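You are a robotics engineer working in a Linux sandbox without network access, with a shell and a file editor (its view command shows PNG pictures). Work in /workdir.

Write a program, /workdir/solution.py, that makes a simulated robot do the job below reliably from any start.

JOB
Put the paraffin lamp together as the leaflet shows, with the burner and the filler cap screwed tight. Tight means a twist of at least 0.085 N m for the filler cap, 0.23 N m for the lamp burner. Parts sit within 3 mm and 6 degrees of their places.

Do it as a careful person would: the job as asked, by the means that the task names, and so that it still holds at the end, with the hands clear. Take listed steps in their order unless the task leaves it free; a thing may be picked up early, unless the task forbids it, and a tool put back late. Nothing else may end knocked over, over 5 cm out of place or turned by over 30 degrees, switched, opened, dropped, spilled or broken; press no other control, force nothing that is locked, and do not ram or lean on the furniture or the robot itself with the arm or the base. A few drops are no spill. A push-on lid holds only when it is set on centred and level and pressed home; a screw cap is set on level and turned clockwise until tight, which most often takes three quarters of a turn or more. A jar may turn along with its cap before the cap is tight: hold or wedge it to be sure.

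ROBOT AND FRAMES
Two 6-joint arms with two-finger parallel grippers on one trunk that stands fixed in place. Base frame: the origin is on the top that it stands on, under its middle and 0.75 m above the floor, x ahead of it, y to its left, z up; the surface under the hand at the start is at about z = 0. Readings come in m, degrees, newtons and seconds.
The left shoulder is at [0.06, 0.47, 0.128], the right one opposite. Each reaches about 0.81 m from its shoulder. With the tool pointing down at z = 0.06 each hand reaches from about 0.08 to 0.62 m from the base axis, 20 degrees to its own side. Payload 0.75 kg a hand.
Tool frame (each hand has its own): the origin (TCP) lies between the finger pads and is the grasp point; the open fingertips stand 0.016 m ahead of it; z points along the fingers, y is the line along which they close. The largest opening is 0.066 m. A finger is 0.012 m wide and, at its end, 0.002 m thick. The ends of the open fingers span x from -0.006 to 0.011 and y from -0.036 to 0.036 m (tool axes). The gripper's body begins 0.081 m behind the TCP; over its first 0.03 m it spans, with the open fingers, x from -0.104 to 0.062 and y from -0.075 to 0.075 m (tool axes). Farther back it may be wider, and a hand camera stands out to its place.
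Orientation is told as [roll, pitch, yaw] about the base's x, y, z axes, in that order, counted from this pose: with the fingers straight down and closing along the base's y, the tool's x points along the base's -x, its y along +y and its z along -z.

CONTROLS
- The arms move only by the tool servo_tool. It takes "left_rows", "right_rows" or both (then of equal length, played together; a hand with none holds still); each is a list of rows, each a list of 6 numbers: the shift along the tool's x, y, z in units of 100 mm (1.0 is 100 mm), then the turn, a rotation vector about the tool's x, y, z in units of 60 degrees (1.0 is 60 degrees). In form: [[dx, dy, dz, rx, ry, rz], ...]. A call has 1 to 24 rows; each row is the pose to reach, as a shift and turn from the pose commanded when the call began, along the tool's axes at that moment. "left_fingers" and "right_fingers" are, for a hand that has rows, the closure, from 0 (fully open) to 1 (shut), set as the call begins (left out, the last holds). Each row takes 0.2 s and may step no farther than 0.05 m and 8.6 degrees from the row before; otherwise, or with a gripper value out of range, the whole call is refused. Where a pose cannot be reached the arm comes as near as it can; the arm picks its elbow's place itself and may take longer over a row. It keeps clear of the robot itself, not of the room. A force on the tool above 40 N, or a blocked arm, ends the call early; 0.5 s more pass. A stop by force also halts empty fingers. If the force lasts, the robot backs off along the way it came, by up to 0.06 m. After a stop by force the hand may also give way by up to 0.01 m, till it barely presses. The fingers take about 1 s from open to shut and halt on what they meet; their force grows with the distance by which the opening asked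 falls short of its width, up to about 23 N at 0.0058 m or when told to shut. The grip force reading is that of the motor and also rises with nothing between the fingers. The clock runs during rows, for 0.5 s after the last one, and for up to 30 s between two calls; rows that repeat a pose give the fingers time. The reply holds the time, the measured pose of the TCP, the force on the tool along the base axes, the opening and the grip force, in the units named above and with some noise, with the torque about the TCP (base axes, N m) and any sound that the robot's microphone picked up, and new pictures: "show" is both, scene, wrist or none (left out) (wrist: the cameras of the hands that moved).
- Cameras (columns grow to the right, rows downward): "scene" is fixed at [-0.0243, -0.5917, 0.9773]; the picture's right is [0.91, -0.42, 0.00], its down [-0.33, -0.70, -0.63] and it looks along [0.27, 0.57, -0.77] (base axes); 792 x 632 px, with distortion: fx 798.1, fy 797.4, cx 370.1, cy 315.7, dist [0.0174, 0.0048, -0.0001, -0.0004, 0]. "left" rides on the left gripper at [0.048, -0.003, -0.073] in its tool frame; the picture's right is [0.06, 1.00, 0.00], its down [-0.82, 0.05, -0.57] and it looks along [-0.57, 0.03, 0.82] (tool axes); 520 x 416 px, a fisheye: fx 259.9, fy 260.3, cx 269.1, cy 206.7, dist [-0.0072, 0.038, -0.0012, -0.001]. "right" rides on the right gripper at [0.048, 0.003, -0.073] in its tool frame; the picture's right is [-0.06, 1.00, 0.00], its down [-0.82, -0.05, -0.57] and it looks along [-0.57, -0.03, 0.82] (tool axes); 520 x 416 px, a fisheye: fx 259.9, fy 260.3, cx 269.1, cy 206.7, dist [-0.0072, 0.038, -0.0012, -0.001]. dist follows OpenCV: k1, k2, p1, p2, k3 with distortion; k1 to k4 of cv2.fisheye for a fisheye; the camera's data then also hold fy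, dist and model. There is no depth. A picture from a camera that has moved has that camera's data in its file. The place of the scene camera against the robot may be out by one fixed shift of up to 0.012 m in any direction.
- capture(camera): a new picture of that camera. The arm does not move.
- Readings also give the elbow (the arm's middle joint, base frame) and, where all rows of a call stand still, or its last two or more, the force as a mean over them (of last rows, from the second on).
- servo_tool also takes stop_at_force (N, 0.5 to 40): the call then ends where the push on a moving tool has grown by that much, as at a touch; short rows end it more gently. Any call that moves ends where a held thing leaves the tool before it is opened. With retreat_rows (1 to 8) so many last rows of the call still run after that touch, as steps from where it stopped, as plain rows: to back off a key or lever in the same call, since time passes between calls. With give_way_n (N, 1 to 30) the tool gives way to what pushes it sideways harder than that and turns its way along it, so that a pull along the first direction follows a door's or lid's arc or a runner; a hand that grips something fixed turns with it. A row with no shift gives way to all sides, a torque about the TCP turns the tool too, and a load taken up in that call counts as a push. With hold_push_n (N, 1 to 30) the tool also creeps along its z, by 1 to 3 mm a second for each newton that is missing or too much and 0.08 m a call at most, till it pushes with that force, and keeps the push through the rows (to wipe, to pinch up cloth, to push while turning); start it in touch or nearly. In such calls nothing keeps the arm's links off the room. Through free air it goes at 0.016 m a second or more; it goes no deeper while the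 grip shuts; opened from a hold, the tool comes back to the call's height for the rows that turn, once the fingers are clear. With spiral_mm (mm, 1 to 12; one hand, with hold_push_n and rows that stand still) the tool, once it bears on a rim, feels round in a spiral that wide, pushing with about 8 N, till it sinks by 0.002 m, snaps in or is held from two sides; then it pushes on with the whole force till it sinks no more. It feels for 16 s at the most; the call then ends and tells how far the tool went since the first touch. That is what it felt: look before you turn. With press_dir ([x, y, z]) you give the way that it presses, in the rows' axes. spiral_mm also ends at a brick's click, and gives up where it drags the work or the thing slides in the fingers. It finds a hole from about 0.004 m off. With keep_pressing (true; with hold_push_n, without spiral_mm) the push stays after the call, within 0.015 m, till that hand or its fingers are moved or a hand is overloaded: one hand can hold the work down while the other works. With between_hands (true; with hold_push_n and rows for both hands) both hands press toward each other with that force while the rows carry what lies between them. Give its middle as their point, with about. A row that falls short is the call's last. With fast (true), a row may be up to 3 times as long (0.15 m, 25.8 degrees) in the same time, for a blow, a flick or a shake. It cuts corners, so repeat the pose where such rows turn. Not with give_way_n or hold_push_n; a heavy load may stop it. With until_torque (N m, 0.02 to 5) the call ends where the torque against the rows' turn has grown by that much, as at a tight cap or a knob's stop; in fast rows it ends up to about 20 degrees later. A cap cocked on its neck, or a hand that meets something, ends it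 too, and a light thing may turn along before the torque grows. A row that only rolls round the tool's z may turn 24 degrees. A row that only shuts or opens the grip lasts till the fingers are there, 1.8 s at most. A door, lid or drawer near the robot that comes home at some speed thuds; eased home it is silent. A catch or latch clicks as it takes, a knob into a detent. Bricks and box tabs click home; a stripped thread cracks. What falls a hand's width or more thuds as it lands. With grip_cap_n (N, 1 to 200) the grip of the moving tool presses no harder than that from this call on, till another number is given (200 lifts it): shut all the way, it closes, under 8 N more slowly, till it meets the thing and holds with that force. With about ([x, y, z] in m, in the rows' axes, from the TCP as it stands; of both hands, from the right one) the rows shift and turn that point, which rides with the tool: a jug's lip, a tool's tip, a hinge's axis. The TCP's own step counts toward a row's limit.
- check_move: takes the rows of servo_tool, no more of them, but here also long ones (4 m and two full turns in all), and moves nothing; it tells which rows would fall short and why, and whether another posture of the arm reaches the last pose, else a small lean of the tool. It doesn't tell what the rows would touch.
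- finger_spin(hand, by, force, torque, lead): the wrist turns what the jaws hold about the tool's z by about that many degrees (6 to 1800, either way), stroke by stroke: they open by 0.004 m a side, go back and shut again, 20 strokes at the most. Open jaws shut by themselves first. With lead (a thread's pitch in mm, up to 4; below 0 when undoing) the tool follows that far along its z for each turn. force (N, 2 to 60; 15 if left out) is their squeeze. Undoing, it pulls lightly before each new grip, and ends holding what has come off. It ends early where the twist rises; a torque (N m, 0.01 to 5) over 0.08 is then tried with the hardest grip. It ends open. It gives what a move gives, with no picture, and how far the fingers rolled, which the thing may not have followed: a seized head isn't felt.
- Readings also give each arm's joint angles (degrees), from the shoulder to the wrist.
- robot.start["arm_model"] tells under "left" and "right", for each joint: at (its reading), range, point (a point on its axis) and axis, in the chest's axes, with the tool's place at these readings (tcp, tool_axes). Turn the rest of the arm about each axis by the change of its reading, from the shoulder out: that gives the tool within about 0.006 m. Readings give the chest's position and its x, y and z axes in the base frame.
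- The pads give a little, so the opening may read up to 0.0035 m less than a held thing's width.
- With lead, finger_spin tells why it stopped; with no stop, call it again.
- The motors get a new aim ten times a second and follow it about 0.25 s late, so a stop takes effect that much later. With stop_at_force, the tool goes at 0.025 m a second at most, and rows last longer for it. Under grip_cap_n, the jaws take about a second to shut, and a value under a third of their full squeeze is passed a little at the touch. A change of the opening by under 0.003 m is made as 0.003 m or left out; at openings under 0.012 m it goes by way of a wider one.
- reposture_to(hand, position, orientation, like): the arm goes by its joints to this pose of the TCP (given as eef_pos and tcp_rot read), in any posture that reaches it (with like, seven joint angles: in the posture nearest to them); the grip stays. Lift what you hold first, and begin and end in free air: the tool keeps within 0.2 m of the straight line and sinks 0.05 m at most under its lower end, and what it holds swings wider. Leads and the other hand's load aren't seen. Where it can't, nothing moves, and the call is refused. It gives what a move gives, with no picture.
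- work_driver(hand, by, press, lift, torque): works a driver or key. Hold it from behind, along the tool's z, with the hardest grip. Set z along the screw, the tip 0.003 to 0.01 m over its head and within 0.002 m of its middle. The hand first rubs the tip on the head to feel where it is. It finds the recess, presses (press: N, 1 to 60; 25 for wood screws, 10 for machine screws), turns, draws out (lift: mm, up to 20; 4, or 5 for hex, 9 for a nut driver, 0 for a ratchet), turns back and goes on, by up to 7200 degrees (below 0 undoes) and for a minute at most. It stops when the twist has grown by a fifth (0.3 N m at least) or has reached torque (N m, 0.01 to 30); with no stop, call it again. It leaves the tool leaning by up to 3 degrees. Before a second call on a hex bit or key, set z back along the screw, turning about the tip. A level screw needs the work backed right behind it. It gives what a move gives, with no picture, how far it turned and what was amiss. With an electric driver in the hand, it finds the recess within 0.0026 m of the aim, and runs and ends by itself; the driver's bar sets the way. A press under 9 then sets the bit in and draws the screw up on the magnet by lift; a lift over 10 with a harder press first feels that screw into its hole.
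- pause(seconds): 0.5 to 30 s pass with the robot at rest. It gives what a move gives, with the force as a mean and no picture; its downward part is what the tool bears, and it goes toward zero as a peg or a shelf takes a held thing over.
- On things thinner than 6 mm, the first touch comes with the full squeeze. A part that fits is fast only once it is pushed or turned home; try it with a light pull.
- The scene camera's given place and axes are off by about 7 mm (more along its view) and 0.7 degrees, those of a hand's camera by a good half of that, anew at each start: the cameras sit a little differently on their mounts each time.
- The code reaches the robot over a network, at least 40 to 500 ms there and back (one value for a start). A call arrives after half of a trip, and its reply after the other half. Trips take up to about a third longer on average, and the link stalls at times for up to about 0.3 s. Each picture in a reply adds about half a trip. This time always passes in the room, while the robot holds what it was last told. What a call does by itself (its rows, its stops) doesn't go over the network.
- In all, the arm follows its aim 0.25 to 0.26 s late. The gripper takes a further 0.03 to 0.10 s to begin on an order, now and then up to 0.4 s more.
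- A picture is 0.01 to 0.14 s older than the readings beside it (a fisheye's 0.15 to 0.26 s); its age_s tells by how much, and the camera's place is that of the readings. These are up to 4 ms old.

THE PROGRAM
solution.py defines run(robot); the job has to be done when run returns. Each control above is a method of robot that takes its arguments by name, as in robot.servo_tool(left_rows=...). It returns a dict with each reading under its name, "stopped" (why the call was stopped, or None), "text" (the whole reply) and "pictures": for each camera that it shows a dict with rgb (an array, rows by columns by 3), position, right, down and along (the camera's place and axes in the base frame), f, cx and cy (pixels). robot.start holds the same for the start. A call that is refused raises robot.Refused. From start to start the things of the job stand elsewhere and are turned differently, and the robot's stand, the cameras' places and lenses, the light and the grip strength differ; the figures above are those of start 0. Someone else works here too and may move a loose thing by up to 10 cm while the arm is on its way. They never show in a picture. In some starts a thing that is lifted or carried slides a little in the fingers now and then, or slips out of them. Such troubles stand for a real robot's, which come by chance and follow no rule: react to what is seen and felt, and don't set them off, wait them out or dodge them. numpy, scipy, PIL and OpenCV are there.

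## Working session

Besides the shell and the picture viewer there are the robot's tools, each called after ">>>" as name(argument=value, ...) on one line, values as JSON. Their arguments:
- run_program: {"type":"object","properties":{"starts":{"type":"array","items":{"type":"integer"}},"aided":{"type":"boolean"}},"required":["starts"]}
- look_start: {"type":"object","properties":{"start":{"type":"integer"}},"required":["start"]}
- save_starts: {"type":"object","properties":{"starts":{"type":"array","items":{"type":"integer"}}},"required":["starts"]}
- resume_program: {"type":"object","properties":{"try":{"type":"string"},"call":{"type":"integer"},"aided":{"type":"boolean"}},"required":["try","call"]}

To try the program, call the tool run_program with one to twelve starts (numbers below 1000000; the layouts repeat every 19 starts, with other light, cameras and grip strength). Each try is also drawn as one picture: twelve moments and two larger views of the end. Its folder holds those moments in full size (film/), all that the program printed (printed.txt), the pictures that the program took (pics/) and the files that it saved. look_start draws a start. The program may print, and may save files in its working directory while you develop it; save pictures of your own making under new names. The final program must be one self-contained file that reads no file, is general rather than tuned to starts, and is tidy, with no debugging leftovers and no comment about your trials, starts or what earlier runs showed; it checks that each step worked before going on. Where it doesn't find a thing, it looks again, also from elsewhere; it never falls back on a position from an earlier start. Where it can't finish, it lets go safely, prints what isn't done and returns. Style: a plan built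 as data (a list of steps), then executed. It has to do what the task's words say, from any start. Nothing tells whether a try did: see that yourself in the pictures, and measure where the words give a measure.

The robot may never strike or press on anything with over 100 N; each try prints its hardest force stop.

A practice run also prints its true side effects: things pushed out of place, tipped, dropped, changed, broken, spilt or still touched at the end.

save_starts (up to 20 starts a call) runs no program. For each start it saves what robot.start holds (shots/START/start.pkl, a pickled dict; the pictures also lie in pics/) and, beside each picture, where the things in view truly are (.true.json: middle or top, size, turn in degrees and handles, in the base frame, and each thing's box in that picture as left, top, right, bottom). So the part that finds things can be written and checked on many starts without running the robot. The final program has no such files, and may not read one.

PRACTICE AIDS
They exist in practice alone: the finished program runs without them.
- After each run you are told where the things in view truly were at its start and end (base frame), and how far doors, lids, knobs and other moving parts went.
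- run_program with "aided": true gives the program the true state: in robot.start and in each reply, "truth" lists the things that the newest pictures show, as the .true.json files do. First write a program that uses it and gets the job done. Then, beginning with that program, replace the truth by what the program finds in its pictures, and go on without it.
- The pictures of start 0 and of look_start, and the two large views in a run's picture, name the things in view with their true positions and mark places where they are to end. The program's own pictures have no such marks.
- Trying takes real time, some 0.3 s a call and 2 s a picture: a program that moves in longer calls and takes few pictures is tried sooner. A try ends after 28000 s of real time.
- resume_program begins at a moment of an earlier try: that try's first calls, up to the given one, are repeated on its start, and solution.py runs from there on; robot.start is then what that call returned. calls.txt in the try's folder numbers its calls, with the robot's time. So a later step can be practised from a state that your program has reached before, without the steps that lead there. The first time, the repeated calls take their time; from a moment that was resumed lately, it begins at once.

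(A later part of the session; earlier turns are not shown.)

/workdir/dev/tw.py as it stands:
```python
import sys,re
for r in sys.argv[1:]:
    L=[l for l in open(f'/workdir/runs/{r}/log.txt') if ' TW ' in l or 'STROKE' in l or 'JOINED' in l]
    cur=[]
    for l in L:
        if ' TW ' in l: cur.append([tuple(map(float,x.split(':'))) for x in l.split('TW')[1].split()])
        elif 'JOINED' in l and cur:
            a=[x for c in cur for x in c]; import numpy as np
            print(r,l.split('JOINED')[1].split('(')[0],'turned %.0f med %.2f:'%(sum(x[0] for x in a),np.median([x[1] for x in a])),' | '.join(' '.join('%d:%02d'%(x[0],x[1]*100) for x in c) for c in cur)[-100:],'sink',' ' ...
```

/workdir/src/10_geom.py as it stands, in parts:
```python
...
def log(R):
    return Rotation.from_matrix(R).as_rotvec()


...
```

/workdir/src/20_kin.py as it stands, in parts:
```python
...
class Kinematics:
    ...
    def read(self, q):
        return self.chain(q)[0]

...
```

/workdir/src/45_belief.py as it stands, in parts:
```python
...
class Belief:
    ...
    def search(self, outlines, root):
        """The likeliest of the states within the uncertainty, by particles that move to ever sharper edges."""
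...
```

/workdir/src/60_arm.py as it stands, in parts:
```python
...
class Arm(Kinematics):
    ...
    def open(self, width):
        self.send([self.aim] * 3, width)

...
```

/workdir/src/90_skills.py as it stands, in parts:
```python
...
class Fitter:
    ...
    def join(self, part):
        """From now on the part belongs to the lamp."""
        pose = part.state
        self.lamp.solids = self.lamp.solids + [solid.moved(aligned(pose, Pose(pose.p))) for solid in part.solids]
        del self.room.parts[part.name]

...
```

>>> run_program(starts=[18,17,9,12], aided=true)

```text
start 18: the program ran to its end; ended at 1209 s after 669 calls; force stops 0; side effects: none; picture: runs/031_start18/film.png
truly, at the start (base frame, m): round wick middle [0.415, 0.08, 0.039], turned 14.0 degrees; flame spreader middle [0.15, -0.077, 0.018], turned 70.0 degrees; shade ring middle [0.453, -0.225, 0.026], turned 121.0 degrees; lamp chimney middle [0.26, 0.209, 0.079], turned 179.0 degrees; opal lamp shade middle [0.38, 0.31, 0.052], turned -90.0 degrees; filler cap middle [0.147, 0.229, 0.007], turned -164.0 degrees; lamp burner middle [0.142, 0.067, 0.025], turned 27.0 degrees; lamp font middle [0.29, 0.04, 0.095], turned -90.0 degrees; lamp board middle [0.32, 0.04, 0.012], turned -90.0 degrees; paraffin lamp leaflet middle [0.626, 0.318, 0.133], turned -100.0 degrees
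truly, at the end (base frame, m): shade ring middle [0.289, 0.04, 0.168], turned 179.0 degrees; lamp chimney middle [0.288, 0.041, 0.221], turned 174.0 degrees; opal lamp shade middle [0.289, 0.039, 0.213], turned -155.0 degrees; filler cap middle [0.288, -0.011, 0.128], turned 89.0 degrees; lamp burner middle [0.29, 0.04, 0.145], turned 31.0 degrees; khaki shorts middle [0.341, -0.473, 0.034], its own corners (two of the hem, then the upper outer ends) [[0.351, -0.428, 0.001], [0.222, -0.437, 0.001], [0.223, -0.541, 0.006], [0.371, -0.567, 0.002]], the middle of its top edge [0.265, -0.494, 0.001], 18% lying open
The lamp is put together.

[819 c669 1209s] END mem 590 cpu 64

start 17: the program ran to its end; ended at 2759 s after 1376 calls; force stops 0; side effects: none; picture: runs/031_start17/film.png
truly, at the start (base frame, m): round wick middle [0.265, 0.36, 0.039], turned 149.0 degrees; flame spreader middle [0.46, 0.043, 0.03], turned 15.0 degrees; shade ring middle [0.482, -0.168, 0.023], turned -120.0 degrees; lamp chimney middle [0.058, 0.117, 0.026], turned -82.0 degrees; opal lamp shade middle [0.38, 0.36, 0.052], turned -90.0 degrees; filler cap middle [0.141, 0.123, 0.007], turned 167.0 degrees; lamp burner middle [0.322, -0.106, 0.037], turned 175.0 degrees; lamp font middle [0.29, 0.09, 0.095], turned -90.0 degrees; khaki shorts middle [0.341, -0.424, 0.034], its own corners (two of the hem, then the upper outer ends) [[0.351, -0.378, 0.001], [0.222, -0.387, 0.001], [0.223, -0.491, 0.006], [0.371, -0.517, 0.002]], the middle of its top edge [0.265, -0.444, 0.001], 18% lying open; lamp board middle [0.32, 0.09, 0.012], turned -90.0 degrees; paraffin lamp leaflet middle [0.609, 0.389, 0.133], turned -83.0 degrees
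truly, at the end (base frame, m): round wick middle [0.265, 0.36, 0.039], turned 149.0 degrees; flame spreader middle [0.46, 0.043, 0.03], turned 15.0 degrees; shade ring middle [0.482, -0.168, 0.023], turned -120.0 degrees; lamp chimney middle [0.223, 0.242, 0.079], turned -147.0 degrees; opal lamp shade middle [0.38, 0.36, 0.052], turned -90.0 degrees; filler cap middle [0.295, 0.002, 0.128], turned -44.0 degrees; lamp burner middle [0.322, -0.106, 0.037], turned 175.0 degrees; khaki shorts middle [0.341, -0.424, 0.034], its own corners (two of the hem, then the upper outer ends) [[0.351, -0.378, 0.001], [0.222, -0.387, 0.001], [0.223, -0.491, 0.006], [0.371, -0.517, 0.002]], the middle of its top edge [0.265, -0.444, 0.001], 18% lying open; paraffin lamp leaflet middle [0.609, 0.389, 0.133], turned -83.0 degrees
filler cap: the left arm stopped: stopped in row 4 (left hand): the held thing left the tool; the commanded pose is now the measured one
filler cap: the filler cap doesn't get tight
filler cap: the filler cap doesn't get tight
Not done: screw tight the filler cap
Not done: put on the wick
Not done: put on the burner
Not done: screw tight the burner
Not done: put on the flame spreader
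Not done: put on the shade ring
Not done: put on the chimney
Not done: put on the shade

[1639 c1376 2759s] END mem 975 cpu 159

start 9: the program ran to its end; ended at 1479 s after 759 calls; force stops 0; side effects: none; picture: runs/031_start9/film.png
truly, at the start (base frame, m): round wick middle [0.145, 0.191, 0.027], turned 18.0 degrees; flame spreader middle [0.425, -0.309, 0.03], turned -114.0 degrees; shade ring middle [0.448, -0.174, 0.026], turned 48.0 degrees; lamp chimney middle [0.234, 0.293, 0.079], turned -37.0 degrees; opal lamp shade middle [0.39, 0.246, 0.052], turned -80.0 degrees; filler cap middle [0.4, 0.08, 0.019], turned 113.0 degrees; lamp burner middle [0.242, -0.297, 0.037], turned -2.0 degrees; lamp font middle [0.29, 0.04, 0.095], turned -90.0 degrees; lamp board middle [0.32, 0.04, 0.012], turned -90.0 degrees; khaki shorts middle [0.341, -0.473, 0.034], its own corners (two of the hem, then the upper outer ends) [[0.351, -0.428, 0.001], [0.222, -0.437, 0.001], [0.223, -0.541, 0.006], [0.371, -0.567, 0.002]], the middle of its top edge [0.265, -0.494, 0.001], 18% lying open; paraffin lamp leaflet middle [0.602, 0.307, 0.133], turned -85.0 degrees
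truly, at the end (base frame, m): shade ring middle [0.288, 0.04, 0.168], turned 112.0 degrees; lamp chimney middle [0.288, 0.041, 0.221], turned -62.0 degrees; opal lamp shade middle [0.288, 0.039, 0.213], turned -85.0 degrees; filler cap middle [0.288, -0.011, 0.128], turned 147.0 degrees; lamp burner middle [0.289, 0.04, 0.145], turned 28.0 degrees; khaki shorts middle [0.341, -0.473, 0.034], its own corners (two of the hem, then the upper outer ends) [[0.351, -0.428, 0.001], [0.222, -0.437, 0.001], [0.223, -0.541, 0.006], [0.371, -0.567, 0.002]], the middle of its top edge [0.265, -0.494, 0.001], 18% lying open; paraffin lamp leaflet middle [0.602, 0.307, 0.133], turned -85.0 degrees
The lamp is put together.

[945 c759 1479s] END mem 590 cpu 64

start 12: the program ran to its end; ended at 1675 s after 969 calls; force stops 0; side effects: none; picture: runs/031_start12/film.png
truly, at the start (base frame, m): round wick middle [0.127, -0.071, 0.015], turned 89.0 degrees; flame spreader middle [0.323, -0.093, 0.03], turned 156.0 degrees; shade ring middle [0.442, -0.173, 0.026], turned 72.0 degrees; lamp chimney middle [0.141, 0.264, 0.067], turned 131.0 degrees; opal lamp shade middle [0.344, 0.291, 0.052], turned -180.0 degrees; filler cap middle [0.415, 0.104, 0.019], turned 16.0 degrees; lamp burner middle [0.151, -0.24, 0.032], turned 105.0 degrees; lamp font middle [0.29, 0.04, 0.095], turned -90.0 degrees; lamp board middle [0.32, 0.04, 0.012], turned -90.0 degrees; khaki shorts middle [0.341, -0.474, 0.034], its own corners (two of the hem, then the upper outer ends) [[0.351, -0.428, 0.001], [0.222, -0.437, 0.001], [0.223, -0.541, 0.006], [0.371, -0.567, 0.002]], the middle of its top edge [0.265, -0.494, 0.001], 18% lying open; paraffin lamp leaflet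 middle [0.615, 0.295, 0.133], turned -87.0 degrees
truly, at the end (base frame, m): flame spreader middle [0.286, 0.044, 0.175], turned -175.0 degrees; shade ring middle [0.287, 0.044, 0.168], turned 145.0 degrees; lamp chimney middle [0.286, 0.044, 0.221], turned 140.0 degrees; opal lamp shade middle [0.287, 0.043, 0.213], turned 130.0 degrees; filler cap middle [0.283, -0.008, 0.128], turned 30.0 degrees; lamp burner middle [0.286, 0.043, 0.145], turned -9.0 degrees; khaki shorts middle [0.341, -0.474, 0.034], its own corners (two of the hem, then the upper outer ends) [[0.351, -0.428, 0.001], [0.222, -0.437, 0.001], [0.223, -0.541, 0.006], [0.371, -0.567, 0.002]], the middle of its top edge [0.265, -0.494, 0.001], 18% lying open
wick: the wick doesn't go in
burner: out of the left arm's reach
The lamp is put together.

[1103 c969 1674s] END mem 596 cpu 86
```

```bash
cd /workdir && cat dev/lg.sh; grep -n -E "CARRY|LOCATED|LET GO|filler cap:|STROKE|WATCH|STOPPED|TEXT|JOINED|font \[" runs/031_start17/log.txt | cut -c1-230 | head -50
```

```text
#!/bin/sh
# dev/lg.sh RUN from-regex n
grep -v "settled\|see font\|stops so far" /workdir/runs/$1/log.txt | sed 's/terr//; s/filler cap/cap/; s/flame //; s/^\[[0-9]* /[/; s/  */ /g; s/\[ /[/g; s/array//g' | grep -m1 -A$3 "$2" | cut -c1-${4:-150}
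1:[0 c0 0s] LET GO
2:[89 c26 81s] LOCATED board [316.8  87.8  -0. ] [7.9 9.2 8.4 9.3 8.5 9.3 8.3 8.  7.7] mem 591
4:     font [285.7  87.   95. ] terr [-1.1 -0.8 -0. ] tilt 1/0 yaw -90.0
13:[103 c27 81s] CARRY chimney left grip z 112 beta -45 cost 0.9+0.6 to rest [220. 240.  12.] [0. 0. 1.] q [123.5  25.4 111.8 -45.1  74.  137.7] [ 31.5   7.  112.4  33.   91.8  37.6]
26:[158 c54 196s] CARRY filler cap left grip z 6 beta -180 cost 0.4+0.3 to rest [200. -40.  26.] [ 0.  0. -1.] q [ 78.1  12.4 116.7   1.3  48.8 -79.3] [ 74.5  40.7  66.1   1.4  71.1 -17. ]
40:[214 c80 283s] CARRY filler cap right grip z 6 beta -124 cost 3.1+1.4 to rest [ 133.  -140.    12.4] [1. 0. 0.] q [  84.4   17.4  131.5 -117.9   32.9  149.6] [ 96.3  13.6 123.2 -38.9  54.2 -52.9]
52:[258 c109 389s] CARRY filler cap right grip z 8 beta -56 cost 0.6+1.0 to seat q [  58.9   20.2  110.6   32.5   68.2 -134.1] [46.6 36.9 68.7 60.2 77.  81.2]
60:[287 c126 443s] WATCH (array([ 47.1, 171.6,  92.2]), array([ 41.6,   3.3,  98.6,  27.8,  66.2, -75.4])) own [ 28.5 -31.9 115.1]
79:[313 c153 480s] STROKE left 90
80:[317 c155 491s] WATCH (array([ 168. , -202.9,   58.3]), array([ 31.6,  30.3,  66.8,  44.2,  89.5, -99.3])) own [ 48.1 167.7  92. ]
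158:[491 c317 775s] STOPPED servo_tool stopped in row 4 (left hand): the held thing left the tool; the commanded pose is now the measured one
159:filler cap: the left arm stopped: stopped in row 4 (left hand): the held thing left the tool; the commanded pose is now the measured one
160:[492 c318 778s] LET GO
162:[541 c349 883s] LOCATED board [317.   87.3   0.1] [8.9 8.2 7.9 9.6 9.7 8.7 9.1 9.  9.6 9.7 8.8 6.6 5.8 8.3 5.6 8.7 9.5 9.2 8.7 9.5 8.9 9.5 9.4 8.8 9.4 8.5 8.7] mem 596
164:     font [299.1  82.3  95.5] terr [-0.9 -0.   0.5] tilt 0/0 yaw -104.0
173:[542 c349 883s] STROKE left 90
174:[548 c352 904s] WATCH (array([ 169.9, -202.9,   59.8]), array([ 30.9,  30.9,  65.3,  44. ,  90.2, -99.6])) own [-80.8 465.2 244.9]
374:filler cap: the filler cap doesn't get tight
375:[1023 c828 1689s] LET GO
378:[1156 c885 1896s] LOCATED board [317.   86.8   0.1] [8.1 9.7 9.4 9.5 9.6 8.9 9.3 8.7 8.6 8.  9.2 9.1 9.5 9.4 8.9 9.4 8.8 8.5] mem 975
380:     font [289.2  64.6  95.2] terr [-0.8 -0.2  0.2] tilt 0/0 yaw -91.0
389:[1156 c885 1896s] STROKE left 90
390:[1169 c888 1940s] WATCH (array([ 208.5, -162.5,   58.7]), array([  30.9,   47.2,   36.5,   43.8,  107.7, -100.6])) own [-83.7 484.2 246.4]
589:filler cap: the filler cap doesn't get tight
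590:[1626 c1366 2716s] LET GO
```

View /workdir/runs/031_start17/film.png

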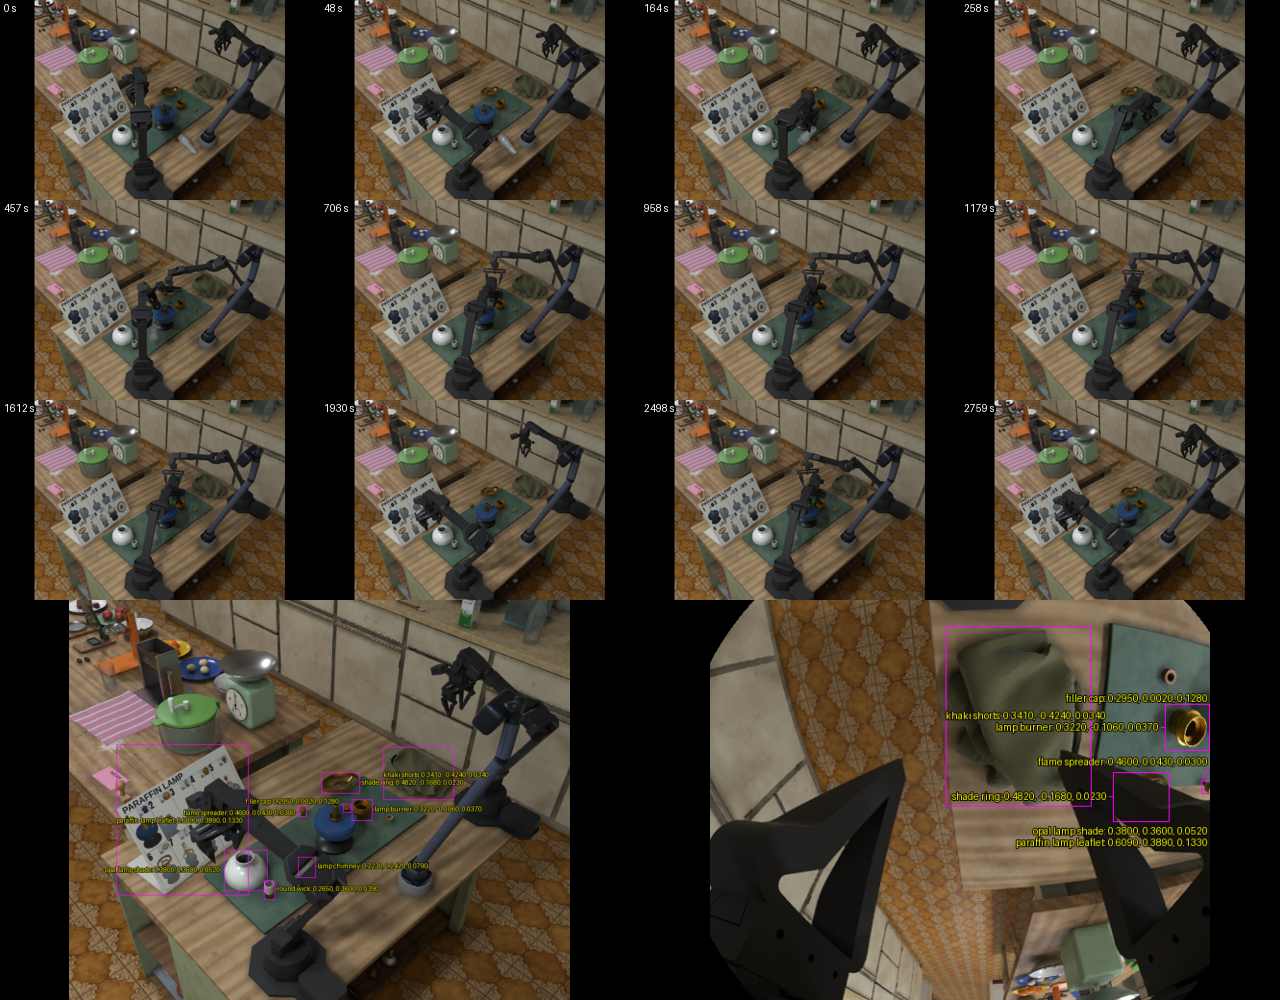

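```bash
cd /workdir && sed -n 79,160p runs/031_start17/log.txt | grep -v "settled\|see font" | cut -c1-250
```

```text
[313 c153 480s] STROKE left 90
[317 c155 491s] WATCH (array([ 168. , -202.9,   58.3]), array([ 31.6,  30.3,  66.8,  44.2,  89.5, -99.3])) own [ 48.1 167.7  92. ]
[318 c155 491s]   route left 2
[323 c159 500s]   see filler cap #28 sup 0.54 moved [ 0.3 -0.   0.1] 0.4 terr [-1.6 -1.2  0.9] tilt 1/0 yaw -46.0
[323 c159 500s]   misfit at 0 [0.2 4.5 1.1] [0.2 0. ]
[326 c162 509s]   shut left 24.2 18.4
[326 c162 509s]   press 4
[334 c169 521s]   TW 20:-0.01:-0.5 20:0.02:-0.9 20:0.05:-1.1 20:0.06:-1.4 10:0.08:-1.5
[338 c173 527s]   see filler cap #29 sup 0.54 moved [ 0.1  0.1 -0.6] 0.7 terr [-1.6 -0.8  0.3] tilt 2/0 yaw -135.0
[338 c173 527s]   misfit at 0 [0.2 4.  1.6] [0.1 0.2]
[342 c180 539s]   shut left 24.2 19.5
[342 c180 539s]   press 4
[350 c187 551s]   TW 20:0.01:-0.4 20:0.05:-0.4 20:0.03:-0.5 20:0.01:-0.7 10:0.03:-0.9
[354 c191 557s]   see filler cap #30 sup 0.52 moved [ 0.2 -0.1 -0.4] 0.6 terr [-1.6 -0.9  0.8] tilt 2/0 yaw 135.0
[354 c191 557s]   misfit at 0 [0.4 3.6 2.1] [0.2 0.4]
[356 c193 562s]   shut left 24.2 18.9
[356 c193 562s]   press 5
[365 c200 574s]   TW 20:0.05:-0.6 20:0.03:-0.5 20:0.04:-0.7 20:0.07:-1.0 10:0.08:-1.1
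[369 c204 580s]   see filler cap #31 sup 0.51 moved [ 0.1 -0.2 -0.6] 0.6 terr [-1.5 -1.   0.1] tilt 3/0 yaw 45.0
[369 c204 580s]   misfit at 0 [0.6 3.  2.6] [0.3 0.5]
[371 c206 585s]   shut left 24.2 18.0
[371 c206 585s]   press 5
[379 c213 598s]   TW 20:0.02:-0.5 20:0.05:-0.9 20:0.04:-1.2 20:0.06:-1.4 10:0.07:-1.5
[384 c217 603s]   see filler cap #32 sup 0.54 moved [-0.  -0.1 -0.6] 0.3 terr [-1.8 -0.6  0.6] tilt 3/0 yaw -44.0
[384 c217 603s]   misfit at 0 [0.7 2.5 2.8] [0.4 0.6]
[386 c220 610s]   shut left 24.1 19.8
[386 c220 610s]   press 5
[393 c225 619s]   TW 20:0.07:-1.0 20:0.09:-1.6 20:0.07:-2.0
[398 c229 624s]   see filler cap #33 sup 0.53 moved [ 0.1 -0.  -0.4] 0.3 terr [-1.8 -0.6  0.2] tilt 4/0 yaw -96.0
[398 c229 624s]   misfit at 0 [0.8 2.1 3.2] [0.4 0.7]
[401 c233 632s]   shut left 24.0 19.0
[401 c233 632s]   press 4
[413 c240 644s]   TW 20:0.05:-0.6 20:0.08:-1.0 20:0.05:-1.1 20:0.06:-1.3 10:0.03:-1.3
[417 c244 650s]   see filler cap #34 sup 0.57 moved [-0.1 -0.1 -0.5] 0.3 terr [-0.9 -1.7  0.7] tilt 3/0 yaw 176.0
[417 c244 650s]   misfit at 0 [0.8 1.6 3.1] [0.4 0.7]
[419 c247 657s]   shut left 24.0 18.0
[419 c247 657s]   press 4
[429 c254 669s]   TW 20:0.08:-0.4 20:0.06:-0.7 20:0.05:-0.8 20:0.05:-1.0 10:0.06:-1.2
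[434 c258 674s]   see filler cap #35 sup 0.56 moved [ 0.  -0.  -0.5] 0.2 terr [-0.8 -0.7  0.2] tilt 4/0 yaw 87.0
[434 c258 674s]   misfit at 0 [0.8 1.1 3.3] [0.4 0.7]
[438 c266 688s]   shut left 23.900000000000002 18.6
[438 c266 688s]   press 5
[448 c273 700s]   TW 20:0.06:-0.6 20:0.02:-1.0 20:0.01:-1.2 20:0.06:-1.3 10:0.05:-1.4
[452 c277 706s]   see filler cap #36 sup 0.60 moved [-0.2 -0.  -0.5] 0.1 terr [-1.  -1.6  0.7] tilt 3/0 yaw -3.0
[452 c277 706s]   misfit at 0 [0.7 0.6 3.2] [0.4 0.6]
[453 c279 711s]   shut left 23.900000000000002 19.1
[453 c279 711s]   press 5
[463 c288 725s]   TW 20:0.05:-0.6 20:0.17:-0.9 2:0.17:-1.0 2:0.12:-1.7 6:0.17:-2.0 2:0.19:-2.4 2:0.18:-2.5
[466 c292 729s]   see filler cap #37 sup 0.59 moved [-0.1 -0.1 -0.2] 0.0 terr [-1.1 -1.5  0.5] tilt 3/0 yaw -45.0
[466 c292 729s]   misfit at 0 [0.7 0.5 3.2] [0.4 0.6]
[468 c294 735s]   shut left 24.2 19.3
[468 c294 735s]   press 5
[479 c305 753s]   TW 2:0.11:-1.4 4:0.07:-1.9 4:0.03:-2.3 20:0.19:-3.1 2:0.15:-3.2 6:0.02:-3.5 20:0.10:-4.4 20:0.06:-4.8 12:0.02:-5.0
[484 c309 759s]   see filler cap #38 sup 0.56 moved [ 0.  -0.  -0.1] 0.2 terr [-1.2 -0.9  0.3] tilt 4/0 yaw -46.0
[484 c309 759s]   misfit at 0 [0.7 0.4 3.2] [0.4 0.5]
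[486 c312 767s]   shut left 24.1 19.2
[486 c312 767s]   press 5
[491 c317 775s] STOPPED servo_tool stopped in row 4 (left hand): the held thing left the tool; the commanded pose is now the measured one
filler cap: the left arm stopped: stopped in row 4 (left hand): the held thing left the tool; the commanded pose is now the measured one
[492 c318 778s] LET GO
```

```bash
cd /workdir && sed -n 173,260p runs/031_start17/log.txt | grep  "TW\|press\|see font\|shut" | cut -c1-250; python3 dev/tw.py 031_start18 031_start9 031_start12 | cut -c1-260
```

```text
[556 c357 919s]   see font #0 sup 0.61 moved [ 0.3  0.5 -0.2] 0.4 terr [-1.1  0.1  0.3] tilt 0/0 yaw -104.0
[559 c359 927s]   shut left 24.2 19.1
[559 c359 927s]   press 4
[563 c363 934s]   TW 20:0.11:-2.1 20:0.11:-2.0 20:0.09:-1.9 20:0.19:-2.9 2:0.16:-3.4
[566 c367 937s]   see font #0 sup 0.52 moved [ 0.1  0.1 -0.1] 0.1 terr [-1.2  0.2  0.2] tilt 1/0 yaw -104.0
[570 c373 949s]   shut left 24.2 18.1
[570 c373 949s]   press 3
[579 c382 964s]   TW 6:0.08:-0.6 20:0.17:-1.8 6:0.18:-2.0 2:0.15:-2.0 6:0.10:-2.3 20:0.11:-3.0 20:0.06:-3.5
[583 c386 969s]   see font #0 sup 0.52 moved [-0.  -0.2 -0. ] 0.0 terr [-1.3  0.1  0.2] tilt 1/0 yaw -104.0
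[586 c388 974s]   shut left 24.2 19.2
[586 c388 974s]   press 2
[590 c392 981s]   TW 20:0.23:-2.0 2:0.21:-2.0
[594 c396 984s]   see font #0 sup 0.53 moved [ 0.   0.1 -0. ] 0.0 terr [-1.3  0.1  0.2] tilt 1/0 yaw -104.0
[596 c398 990s]   shut left 24.2 18.2
[596 c398 990s]   press 3
[605 c406 1003s]   TW 2:0.10:-1.2 4:0.11:-1.8 4:0.05:-2.1 20:0.19:-3.2 2:0.07:-3.3 20:0.12:-4.5
[609 c410 1008s]   see font #0 sup 0.52 moved [ 0.2 -0.3 -0.1] 0.0 terr [-1.1 -0.2  0.1] tilt 1/0 yaw -104.0
[611 c412 1013s]   shut left 24.2 19.2
[611 c412 1013s]   press 2
[623 c423 1030s]   TW 20:0.19:-1.3 2:0.17:-1.5 6:0.16:-1.7 6:0.13:-2.6 20:0.15:-2.9 6:0.16:-3.1 6:0.16:-3.3 6:0.08:-3.4 18:0.19:-3.7
[627 c427 1036s]   see font #0 sup 0.52 moved [-0.2 -0.3 -0. ] 0.0 terr [-1.3 -0.5  0. ] tilt 1/0 yaw -104.0
[629 c429 1041s]   shut left 24.2 18.9
[629 c429 1041s]   press 2
[642 c439 1058s]   TW 2:0.17:-0.4 4:0.12:-0.7 4:0.11:-0.8 20:0.23:-1.3 2:0.10:-1.4 20:0.13:-1.7 20:0.12:-2.2 18:0.08:-2.5
[647 c443 1064s]   see font #0 sup 0.51 moved [-2.5 -2.4 -0.1] 0.1 terr [ 0.1  0.  -0.1] tilt 1/0 yaw -100.0
[651 c446 1071s]   shut left 24.2 19.3
[651 c446 1071s]   press 2
[662 c456 1088s]   TW 20:0.16:-0.9 6:0.15:-1.3 6:0.17:-1.6 6:0.26:-1.7 2:0.09:-1.7 20:0.04:-2.3 20:0.00:-2.6 10:0.58:-2.5
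[667 c460 1093s]   see font #0 sup 0.54 moved [-11.9 -11.6  -0.3] 0.1 terr [-0.7  0.5 -0.3] tilt 1/0 yaw -85.0
[670 c462 1101s]   shut left 24.2 18.8
[670 c462 1101s]   press 3
[680 c470 1114s]   TW 2:0.09:-0.7 4:0.02:-1.1 4:0.13:-1.8 20:0.11:-2.3 20:0.09:-3.6 20:0.25:-4.2
[685 c474 1119s]   see font #0 sup 0.52 moved [ 0.3 -0.4  0. ] 0.0 terr [-1.4 -0.1 -0.3] tilt 1/0 yaw -85.0
[688 c477 1126s]   shut left 24.2 19.2
[688 c477 1126s]   press 2
[700 c488 1145s]   TW 2:0.09:-0.2 4:0.04:-0.5 4:0.06:-0.8 20:0.20:-1.5 2:0.12:-1.6 20:0.12:-2.5 20:0.14:-2.7 6:0.09:-2.7 12:0.09:-2.6
[707 c492 1150s]   see font #0 sup 0.52 moved [ 0.1 -0.3 -0. ] 0.0 terr [-1.3 -0.5 -0.3] tilt 1/0 yaw -85.0
[710 c496 1159s]   shut left 24.2 18.1
[710 c496 1159s]   press 2
[717 c503 1170s]   TW 20:0.15:-1.0 6:0.21:-1.3 2:0.17:-1.6 6:0.23:-1.7 2:0.26:-1.7
[721 c507 1174s]   see font #0 sup 0.53 moved [-0.  -0.2  0. ] 0.0 terr [-1.3 -0.7 -0.3] tilt 1/0 yaw -85.0
[726 c516 1189s]   shut left 24.2 18.7
[726 c516 1189s]   press 2
[735 c525 1204s]   TW 2:0.03:-0.7 4:0.04:-1.6 4:0.12:-1.8 20:0.09:-2.5 20:0.16:-2.9 6:0.05:-3.7 20:0.23:-4.0
[740 c529 1209s]   see font #0 sup 0.52 moved [ 0.2 -0.5 -0. ] 0.0 terr [-1.1 -0.2 -0.3] tilt 1/0 yaw -85.0
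[743 c532 1217s]   shut left 24.2 19.3
[743 c532 1217s]   press 1
[756 c543 1235s]   TW 2:0.12:-0.5 4:0.09:-1.4 4:0.06:-1.7 20:0.22:-2.0 2:0.11:-2.0 20:0.09:-2.2 20:0.14:-2.8 6:0.01:-3.0 12:0.04:-3.1
[761 c547 1240s]   see font #0 sup 0.51 moved [ 0.7 -0.2  0. ] 0.0 terr [-1.4 -0.4 -0.3] tilt 1/0 yaw -86.0
031_start18  filler cap  turned 766 med 0.06: 9 20:08 10:03 | 20:06 20:05 20:04 20:08 10:15 | 2:13 4:13 4:12 6:11 20:20 2:19 2:23 | 2:19 2:18 2:21 sink 2 2 1 2 2 3 1 3 4 3
031_start18  burner  turned 746 med 0.08: :07 10:08 | 20:06 20:08 20:05 20:05 20:08 20:07 20:07 20:07 20:10 20:07 20:21 20:42 2:50 | 2:45 2:50 sink 5 5 4 5
031_start9  filler cap  turned 834 med 0.05: | 20:00 20:04 20:08 20:10 10:16 | 2:16 2:11 4:13 4:17 2:16 2:10 20:07 | 20:10 20:16 | 2:14 4:17 2:21 sink 4 0 3 1 2 1 3 5 2 4 5 5 0
031_start9  burner  turned 910 med 0.08:  20:10 20:08 20:04 10:10 | 20:10 20:06 20:06 20:06 20:09 20:04 20:24 6:30 6:39 2:41 2:44 | 2:47 2:49 sink 2 5 6 5 2
031_start12  filler cap  turned 754 med 0.05: 3 | 20:02 20:05 20:04 20:03 10:08 | 20:00 20:05 20:06 20:05 10:02 | 20:12 6:17 2:20 2:20 | 2:19 2:22 sink 4 4 3 3 2 3 1 2 2 1
031_start12  burner  turned 1062 med 0.09: 0 20:09 20:12 20:13 20:07 20:06 20:10 20:08 10:07 | 20:04 20:28 6:33 6:39 2:39 2:47 | 2:36 2:46 2:43 sink 5 5 6 5 3 4
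```

```bash
cd /workdir && cat > dev/capz.py <<'EOF'
import sys, re, glob
for d in sorted(glob.glob('runs/0[23][0-9]_start*')):
    try: L = open(d + '/log.txt').read().split('\n')
    except OSError: continue
    if int(d[5:8]) < 28: continue
    on, hs, fs, out = False, [], [], []
    for l in L:
        if 'STROKE' in l: on, hs, fs = True, [], []
        m = re.search(r'misfit at 0 \[\s*(\S+)\s+(\S+)\s+(\S+?)\s*\]', l)
        if on and m: hs.append(m.group(2))
        m = re.search(r'shut \w+ (\S+) (\S+)', l)
        if m: fs.append(float(m.group(2))); last = m
        if on and 'JOINED' in l:
            on = False; out.append('%s F%.0f [%s]' % (l.split('JOINED ')[1][:6], sum(fs) / len(fs), ' '.join(hs)))
    print(d[5:], 'full', last.group(2), *out)
EOF
python3 dev/capz.py
```

```text
028_start12 full 29.6 filler F19 [4.6 4. 3.8 3.3 2.7 2. 1.3 1.1] burner F18 [4.5 3.4 2.2 0.7 0.7]
028_start13 full 32.9 filler F19 [4.8 4. 3.5 2.9 2.3 1.8 1.2 0.8 0.3 0.3] burner F19 [4.4 3.2 1.7 0.4]
028_start17 full 33.2 filler F19 [4.7 4.1 3.6 3. 2.5 2.1 1.5 1. 0.5 0.4] burner F19 [4.4 3.3 1.9 0.4]
028_start3 full 24.2 filler F19 [4.5 4.1 3.6 3.1 2.7 2. 1.3 0.9 0.5 0.3] burner F24 [4.4 3.2 2.9 2. 0.5 0.5]
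029_start10 full 24.2 filler F19 [4.6 4.3 3.9 3.3 2.8 2.1 1.6 1. 0.3 0.1 0. -0.] burner F24 [4.5 3.3 2. 0.6 0.5]
029_start12 full 30.0 filler F19 [4.5 4. 4. 3.2 3.3 3.3 3.2 3.1 2.5 2.3 1.8 1.6 1.5 1.2 0.7 0.2 0.1 0.3 0. 0.2 0.1 0. -0.1 -0. 0.1 0.] burner F18 [4.3 3.7 2.2 0.9 0.5 0.6]
029_start16 full 29.5 filler F19 [4.6 4. 3.6 3.1 2.4 1.7 1.2 1. 0.4 0.3 0.2 0. 0.1 0.1] burner F19 [4.3 2.8 1.6 0.4 0.4]
029_start8 full 26.0 filler F20 [4.5 4.5 4. 3.5 3.1 2.5 2.1 1.5 1.1 0.8 0.5 0.2 0.1 0.1 0.1 0.1 0.2 0.3] burner F20 [4.3 3.3 2. 0.7 0.5]
030_start11 full 32.8 filler F19 [4.6 4.2 3.5 3. 2.6 2.1 1.6 1. 0.8 0.6 0.5 0.4 0.2 0.3 0.3 0.] burner F20 [4.2 3.8 2.3 1.1 0.3 0.6]
030_start14 full 24.9 filler F19 [4.7 4.2 3.7 3.2 2.9 2.4 1.7 1.1 0.5 0.4 0.2] burner F21 [4.5 3.2 1.9 0.6 0.6]
030_start15 full 22.1 filler F22 [4.7 4.2 3.7 3.2 2.7 2. 1.5 0.9 0.5 0.1] burner F22 [4.3 3.3 1.9 0.6 0.5]
030_start9 full 27.1 filler F18 [4.8 4.4 3.9 3.6 3. 2.4 1.6 1.1 0.5 0.4 0.2] burner F21 [4.4 3.1 1.7 0.4 0.4]
031_start12 full 30.2 filler F19 [4.4 4.2 3.7 3. 2.5 2. 1.4 0.9 0.4 0.1 0.2] burner F18 [4.8 3.6 3.6 2.3 0.8 0.5 0.8]
031_start17 full 19.4
031_start18 full 21.0 filler F21 [4.6 4.2 3.7 3.2 2.6 2.1 1.6 1. 0.2 0.2 0.] burner F21 [4.3 3. 1.8 0.5 0.5]
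031_start9 full 26.7 filler F19 [4.4 4.4 4.3 3.9 3.3 2.9 2.4 1.8 1.2 0.8 0.3 0.3 0.3 0.1] burner F21 [4.4 3.1 2. 1.4 0.5 0.6]
```

```bash
cd /workdir && sed -n 1,28p src/37_part_shapes.py; grep -n -E "CARRY|LOCATED|LET GO|^[a-z]|STROKE|STOPPED|TEXT|JOINED" runs/031_start12/log.txt | cut -c1-170
```

```text
# ---------------------------------------------------------------- the shapes of the job's things

BOARD_TOP = 12 * MM
BOARD = [Convex("green", [(i * x, j * y, z) for i in (-1, 1) for j in (-1, 1)
                          for x, y, z in ((149.6, 369, 0), (150.2, 371, 10.2), (144, 365, 12))])]
HOLDER = [tube("wood", 6.5, 12.5, 12, 24, at=(-81, -250, 0))]
LEAFLET = [Convex("white", [(x + back, y, z) for x, z in ((-94, 5), (57, 268)) for y in (-214, 214) for back in (0, 3)]),
           box((-96, 96), (-214, 214), (0, 4), "white")]
FONT = [Lathe("blue", [(0, 43), (16.7, 43), (34.6, 46.6), (55.3, 56.3), (65.4, 66.5), (70.2, 79.2), (71.1, 97),
                       (66.4, 108), (0, 108)]),
        Lathe("dark", [(0, 0), (63, 0), (63, 4.5), (44, 13), (25.4, 22.4), (16.7, 27.5), (16.7, 43), (0, 43)]),
        tube("brass", 17.4, 20.6, 108, 116), tube("brass", 6.4, 10.8, 108, 165),
        tube("brass", 4, 7.7, 108, 120.4, at=(52, 0, 0))]
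CAP = [Lathe("brass", [(0, 11.3), (8.5, 11.3), (8.5, 0), (12.4, 0), (12.4, 13.2), (11.8, 14), (0, 14)])]
WICK = [tube("white", 11.8, 14.7, 20, 53.1), tube("brass", 12.3, 15, 0, 20)]
BURNER = [Lathe("brass", [(16.1, 13), (17.8, 9.4), (22.3, 9.4), (22.3, 0), (25.3, 0), (25.3, 31), (34, 31), (34, 34),
                          (28.9, 34), (28.9, 50.1), (26.1, 50.1), (26.1, 34.5), (16.1, 34.5)])]
SPREADER = [Lathe("brass", [(0, 0), (4.5, 0), (5.7, 2.3), (5.7, 20.3), (12, 20.3), (12, 32.2), (10.6, 35.4), (0, 35.4)])]
RING = [Lathe("brass", [(60.6, 16.3), (71, 16.3), (71, 28.4), (68.7, 28.4), (68.7, 18.5), (60.6, 18.5)]),
        tube("brass", 30, 34.4, 0, 11.3),
        *(Convex("brass", np.array([(x, y, z + up) for x, z in ((34, 6), (61, 15)) for y in (-2.5, 2.5)
                                    for up in (0, 3)]) @ rz(turn * DEG).T) for turn in (30, 150, 270))]
CHIMNEY = [Lathe("glass", [(23.3, 0), (25.1, 0), (25.7, 23), (28.7, 35.5), (29.1, 45), (28.9, 54), (24.9, 66),
                           (20.1, 80.5), (19.9, 136), (17.8, 136), (18, 80), (26.8, 54), (26.8, 35), (23.3, 23)])]
SHADE = [Lathe("white", [(63.3, 0), (65.8, 0), (66.1, 13.5), (63.7, 28.4), (56.7, 44.1), (45.8, 55.7), (36.2, 61.4),
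                         (29.8, 64.1), (29.8, 80), (26.6, 80), (26.6, 61.8), (42, 54), (54.5, 42), (61, 27)])]
1:[0 c0 0s] LET GO
2:[80 c28 81s] LOCATED board [323.2  33.4  -0. ] [8.6 8.6 6.9 6.8 7.8 6.1 7.4 8.1 8.1] mem 592
13:[86 c29 81s] CARRY filler cap left grip z 8 beta 11 cost 0.7+0.1 to seat q [ 41.9  32.7  79.4  15.1  62.5 -65.4] [63.  27.6 65.5  6.5 74.7 -9.3]
41:[134 c78 176s] STROKE left 90
118:[273 c248 407s] JOINED filler cap ([0.289, -0.011, 0.128], 0, 33.0) ([0.289, 0.041, 0.095], 0, -91.0)
120:[284 c254 431s] CARRY wick left grip z 40 beta -90 cost 0.1+2.3 to seat q [83.5 42.3 62.2  2.  74.2 85.7] [35.  32.3 96.5 92.8 91.3 51.5]
195:wick: the wick doesn't go in
196:[381 c354 553s] LET GO
202:[448 c398 660s] LOCATED board [323.4  33.2   0.2] [9.3 8.5 8.2 9.1 5.1 6.1 9.3 8.7 9.2 7.1 8.3 8.6 8.9 7.5 8.3 8.9 8.9] mem 592
212:[452 c399 660s] CARRY wick left grip z 27 beta -68 cost 0.6+1.6 to seat q [ 34.   20.3 103.8  33.3  38.3 -25.1] [ 81.5  12.6 113.6 -80.9  55.9 -57.7]
246:[502 c447 745s] JOINED wick ([0.29, 0.04, 0.147], 0, -78.0) ([0.289, 0.041, 0.095], 0, -91.0)
249:[513 c453 771s] CARRY burner right grip z 42 beta 23 cost 0.1+0.1 to seat q [  66.9  -11.   135.9    7.7   56.  -114.9] [64.6 24.4 67.4  4.1 65.2 -0.7]
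284:[582 c515 869s] STROKE left 250
286:burner: out of the left arm's reach
287:[585 c517 879s] LET GO
288:[629 c545 958s] LOCATED board [323.3  33.4   0.2] [9.2 9.  8.4 9.2 8.9 8.8 9.2 7.4 8.7 8.8 8.7 8.  8.8 9.  9.1] mem 596
297:[629 c545 958s] STROKE left 250
344:[778 c675 1154s] JOINED burner ([0.286, 0.043, 0.145], 0, -9.0) ([0.286, 0.044, 0.095], 0, -93.0)
346:[788 c681 1178s] CARRY flame spreader right grip z 26 beta 23 cost 0.1+0.2 to seat q [ 53.3  14.1 110.    6.4  32.8  -5.3] [ 62.1  26.7  60.4  12.4  72.  -22.6]
399:[879 c776 1314s] JOINED flame spreader ([0.286, 0.044, 0.175], 0, -175.0) ([0.286, 0.044, 0.095], 0, -93.0)
401:[889 c783 1339s] CARRY shade ring right grip z 14 beta 11 cost 0.0+0.1 to seat q [44.6 25.6 91.3  3.  52.3  7.9] [ 67.3  26.2  62.   11.8  83.1 -42.9]
431:[943 c840 1421s] JOINED shade ring ([0.286, 0.044, 0.168], 0, 145.0) ([0.286, 0.044, 0.095], 0, -93.0)
433:[953 c846 1445s] CARRY chimney left grip z 112 beta 23 cost 0.1+0.1 to seat q [ 67.3 -40.1 146.7   4.4  50.1   1.6] [60.8  8.  72.9  3.7 75.7  4.3]
463:[1017 c900 1534s] JOINED chimney ([0.286, 0.044, 0.221], 0, 140.0) ([0.286, 0.044, 0.095], 0, -93.0)
465:[1026 c907 1559s] CARRY shade left grip z 70 beta 34 cost 0.4+0.5 to seat q [ 40.  -14.5 139.6 -28.5  28.1  55.2] [60.3  0.2 91.   5.4 54.2  0.1]
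499:[1094 c963 1652s] JOINED shade ([0.287, 0.043, 0.213], 0, 130.0) ([0.286, 0.044, 0.095], 0, -93.0)
500:[1094 c963 1652s] LET GO
```

```bash
cd /workdir && cat > dev/capt.py <<'EOF'
import sys, re
for d in sys.argv[1:]:
    print(d); on = False; h = None; yaw = None
    for l in open('runs/' + d + '/log.txt'):
        if 'STROKE' in l: on = True
        if 'JOINED' in l: break
        if not on: continue
        m = re.search(r'misfit at 0 \[\s*(\S+)\s+(\S+)', l)
        if m: h = m.group(2)
        m = re.search(r'see filler.*yaw (\S+)', l)
        if m: yaw = m.group(1)
        m = re.search(r'press (\S+)', l)
        if m: p = m.group(1)
        if ' TW ' in l:
            T = [x.split(':') for x in l.split('TW')[1].split()]
            print(' h', h, 'yaw', yaw, 'p', p, '|', ' '.join('%s:%d' % (a, round(float(b) * 100)) for a, b, c in T), '| sink', T[-1][2])
EOF
python3 dev/capt.py 029_start12 029_start8 030_start11 029_start16 031_start9
```

```text
029_start12Traceback (most recent call last):
  File "/workdir/dev/capt.py", line 16, in <module>
    print(' h', h, 'yaw', yaw, 'p', p, '|', ' '.join('%s:%d' % (a, round(float(b) * 100)) for a, b, c in T), '| sink', T[-1][2])
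                                    ^
NameError: name 'p' is not defined
```

```bash
cd /workdir && sed -i 's/h = None; yaw = None/h = yaw = p = None/' dev/capt.py && python3 dev/capt.py 029_start12 029_start8 030_start11 029_start16 031_start9
```

```text
029_start12
 h 4.5 yaw 90.0 p None | 20:6 20:6 20:7 20:7 10:2 | sink -2.1
 h 4. yaw 1.0 p None | 20:4 | sink -3.6
 h 4. yaw -19.0 p None | 20:11 20:10 20:11 20:5 10:5 | sink -2.4
 h 3.2 yaw -109.0 p None | 20:4 | sink -4.6
 h 3.3 yaw -132.0 p None | 20:4 | sink -4.4
 h 3.3 yaw -143.0 p None | 20:4 | sink -5.2
 h 3.2 yaw -169.0 p None | 20:4 | sink -7.7
 h 3.1 yaw 167.0 p None | 20:6 20:8 20:7 20:7 10:9 | sink -3.4
 h 2.5 yaw 78.0 p None | 20:2 | sink -5.1
 h 2.3 yaw 63.0 p None | 20:8 20:4 20:3 20:4 10:3 | sink -3.7
 h 1.8 yaw -31.0 p None | 20:8 | sink -4.7
 h 1.6 yaw -50.0 p None | 20:13 | sink -5.1
 h 1.5 yaw -79.0 p None | 6:4 20:5 | sink -4.3
 h 1.2 yaw -110.0 p None | 20:6 20:7 20:5 20:6 10:5 | sink -3.6
 h 0.7 yaw 157.0 p None | 20:6 20:3 20:8 | sink -3.6
 h 0.2 yaw 92.0 p None | 20:31 3:16 | sink -1.6
 h 0.1 yaw 74.0 p None | 3:2 3:0 | sink -3.7
 h 0.3 yaw 74.0 p None | 20:22 | sink -5.0
 h 0. yaw 74.0 p None | 3:0 3:7 3:0 20:31 | sink -4.0
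 h 0.2 yaw 74.0 p None | 3:12 3:16 | sink -3.8
 h 0.1 yaw 74.0 p None | 3:10 3:5 | sink -4.0
 h 0. yaw 74.0 p None | 20:22 | sink -5.0
 h -0.1 yaw 74.0 p None | 3:10 3:12 3:-8 | sink -4.0
 h -0. yaw 74.0 p None | 20:27 | sink -3.8
 h 0.1 yaw 74.0 p None | 3:20 3:17 3:19 | sink -1.9
029_start8
 h 4.5 yaw 167.0 p None | 20:4 20:1 | sink -5.3
 h 4.5 yaw 136.0 p None | 20:2 20:7 20:2 20:6 10:6 | sink -2.0
 h 4. yaw 47.0 p None | 20:8 20:5 20:3 20:6 10:5 | sink -1.5
 h 3.5 yaw -42.0 p None | 20:5 20:2 20:-3 20:5 | sink -4.5
 h 3.1 yaw -112.0 p None | 20:4 20:6 20:6 20:5 10:5 | sink -2.6
 h 2.5 yaw 156.0 p None | 20:7 20:6 20:5 20:3 | sink -4.0
 h 2.1 yaw 70.0 p None | 20:6 20:2 20:1 | sink -4.0
 h 1.5 yaw 10.0 p None | 20:3 20:1 20:-1 20:5 10:2 | sink -3.4
 h 1.1 yaw -80.0 p None | 20:3 20:6 20:3 20:3 | sink -3.7
 h 0.8 yaw -160.0 p None | 20:4 20:10 20:16 3:21 3:24 | sink -3.5
 h 0.5 yaw 151.0 p None | 3:17 3:10 3:17 3:13 | sink -3.8
 h 0.2 yaw 151.0 p None | 6:15 6:12 | sink -3.9
 h 0.1 yaw 151.0 p None | 6:23 3:13 6:10 20:20 | sink -4.3
 h 0.1 yaw 151.0 p None | 3:21 3:9 3:9 20:17 | sink -4.8
 h 0.1 yaw 151.0 p None | 3:19 3:12 3:26 3:19 3:8 20:12 | sink -4.5
 h 0.1 yaw 150.0 p None | 6:12 6:9 20:20 | sink -5.7
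 h 0.2 yaw 150.0 p None | 3:21 3:22 3:16 | sink -1.7
030_start11
 h 4.6 yaw 40.0 p 4 | 20:3 20:4 20:5 20:7 10:2 | sink -3.3
 h 4.2 yaw -55.0 p 4 | 20:4 20:3 20:2 20:9 10:4 | sink -1.6
 h 3.5 yaw -147.0 p 4 | 20:5 20:7 20:5 20:4 10:7 | sink -2.3
 h 3. yaw 122.0 p 4 | 20:1 20:3 20:3 20:3 10:2 | sink -0.8
 h 2.6 yaw 32.0 p 4 | 20:5 20:6 20:4 20:3 10:0 | sink -1.0
 h 2.1 yaw -59.0 p 5 | 20:3 20:0 20:6 20:4 10:11 | sink -2.4
 h 1.6 yaw -148.0 p 5 | 6:1 20:2 20:3 20:3 20:3 4:5 | sink -1.5
 h 1. yaw 122.0 p 5 | 20:9 | sink -4.8
 h 0.8 yaw 102.0 p 4 | 20:3 20:8 | sink -5.5
 h 0.6 yaw 61.0 p 3 | 20:20 2:20 | sink -1.2
 h 0.5 yaw 40.0 p 3 | 2:11 4:9 4:3 | sink -6.1
 h 0.4 yaw 40.0 p 2 | 20:14 | sink -4.5
 h 0.2 yaw 40.0 p 1 | 2:14 2:13 4:11 4:6 20:30 2:21 | sink -2.5
 h 0.3 yaw 39.0 p 1 | 2:15 2:12 4:9 4:7 20:15 2:14 6:9 20:19 2:15 2:17 | sink -3.8
 h 0.3 yaw 39.0 p 2 | 2:19 2:17 2:17 | sink -2.5
029_start16
 h 4.6 yaw -145.0 p None | 20:5 20:5 20:7 20:6 10:1 | sink -1.3
 h 4. yaw 124.0 p None | 20:4 20:5 20:6 20:3 10:5 | sink -1.8
 h 3.6 yaw 32.0 p None | 20:5 20:4 20:1 20:0 10:1 | sink -3.4
 h 3.1 yaw -58.0 p None | 20:4 20:8 20:6 20:3 10:3 | sink -1.3
 h 2.4 yaw -149.0 p None | 20:4 20:4 20:4 20:6 10:2 | sink -3.0
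 h 1.7 yaw 121.0 p None | 20:3 20:6 20:6 20:7 | sink -3.7
 h 1.2 yaw 42.0 p None | 20:2 20:5 20:2 20:6 10:7 | sink -0.9
 h 1. yaw -50.0 p None | 20:5 20:5 20:2 | sink -3.8
 h 0.4 yaw -114.0 p None | 20:21 3:19 | sink -3.0
 h 0.3 yaw -140.0 p None | 3:15 3:8 3:10 20:13 | sink -4.6
 h 0.2 yaw -145.0 p None | 6:15 6:13 6:11 6:18 3:22 | sink -3.3
 h 0. yaw -146.0 p None | 3:17 3:17 3:9 20:18 3:19 | sink -3.6
 h 0.1 yaw -146.0 p None | 3:20 3:19 3:22 | sink -0.9
031_start9
 h 4.4 yaw 147.0 p 4 | 20:6 | sink -3.5
 h 4.4 yaw 128.0 p 3 | 20:7 | sink -0.5
 h 4.3 yaw 108.0 p 2 | 20:3 20:6 20:6 20:7 10:3 | sink -3.0
 h 3.9 yaw 22.0 p 1 | 20:5 20:4 20:-1 20:5 10:1 | sink -1.0
 h 3.3 yaw -67.0 p 2 | 20:6 20:3 20:2 20:5 10:-1 | sink -2.4
 h 2.9 yaw -152.0 p 3 | 20:5 20:6 20:5 20:5 10:3 | sink -1.2
 h 2.4 yaw 120.0 p 4 | 20:7 20:5 20:4 20:4 10:1 | sink -3.1
 h 1.8 yaw 32.0 p 4 | 20:4 20:2 20:5 20:3 | sink -4.9
 h 1.2 yaw -48.0 p 3 | 20:6 20:3 20:3 20:6 10:-1 | sink -2.5
 h 0.8 yaw -139.0 p 3 | 20:0 20:4 20:8 20:10 10:16 | sink -3.9
 h 0.3 yaw 153.0 p 3 | 2:16 2:11 4:13 4:17 2:16 2:10 20:7 | sink -4.6
 h 0.3 yaw 147.0 p 2 | 20:10 20:16 | sink -4.8
 h 0.3 yaw 147.0 p 1 | 2:14 4:17 2:21 | sink -0.4
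```

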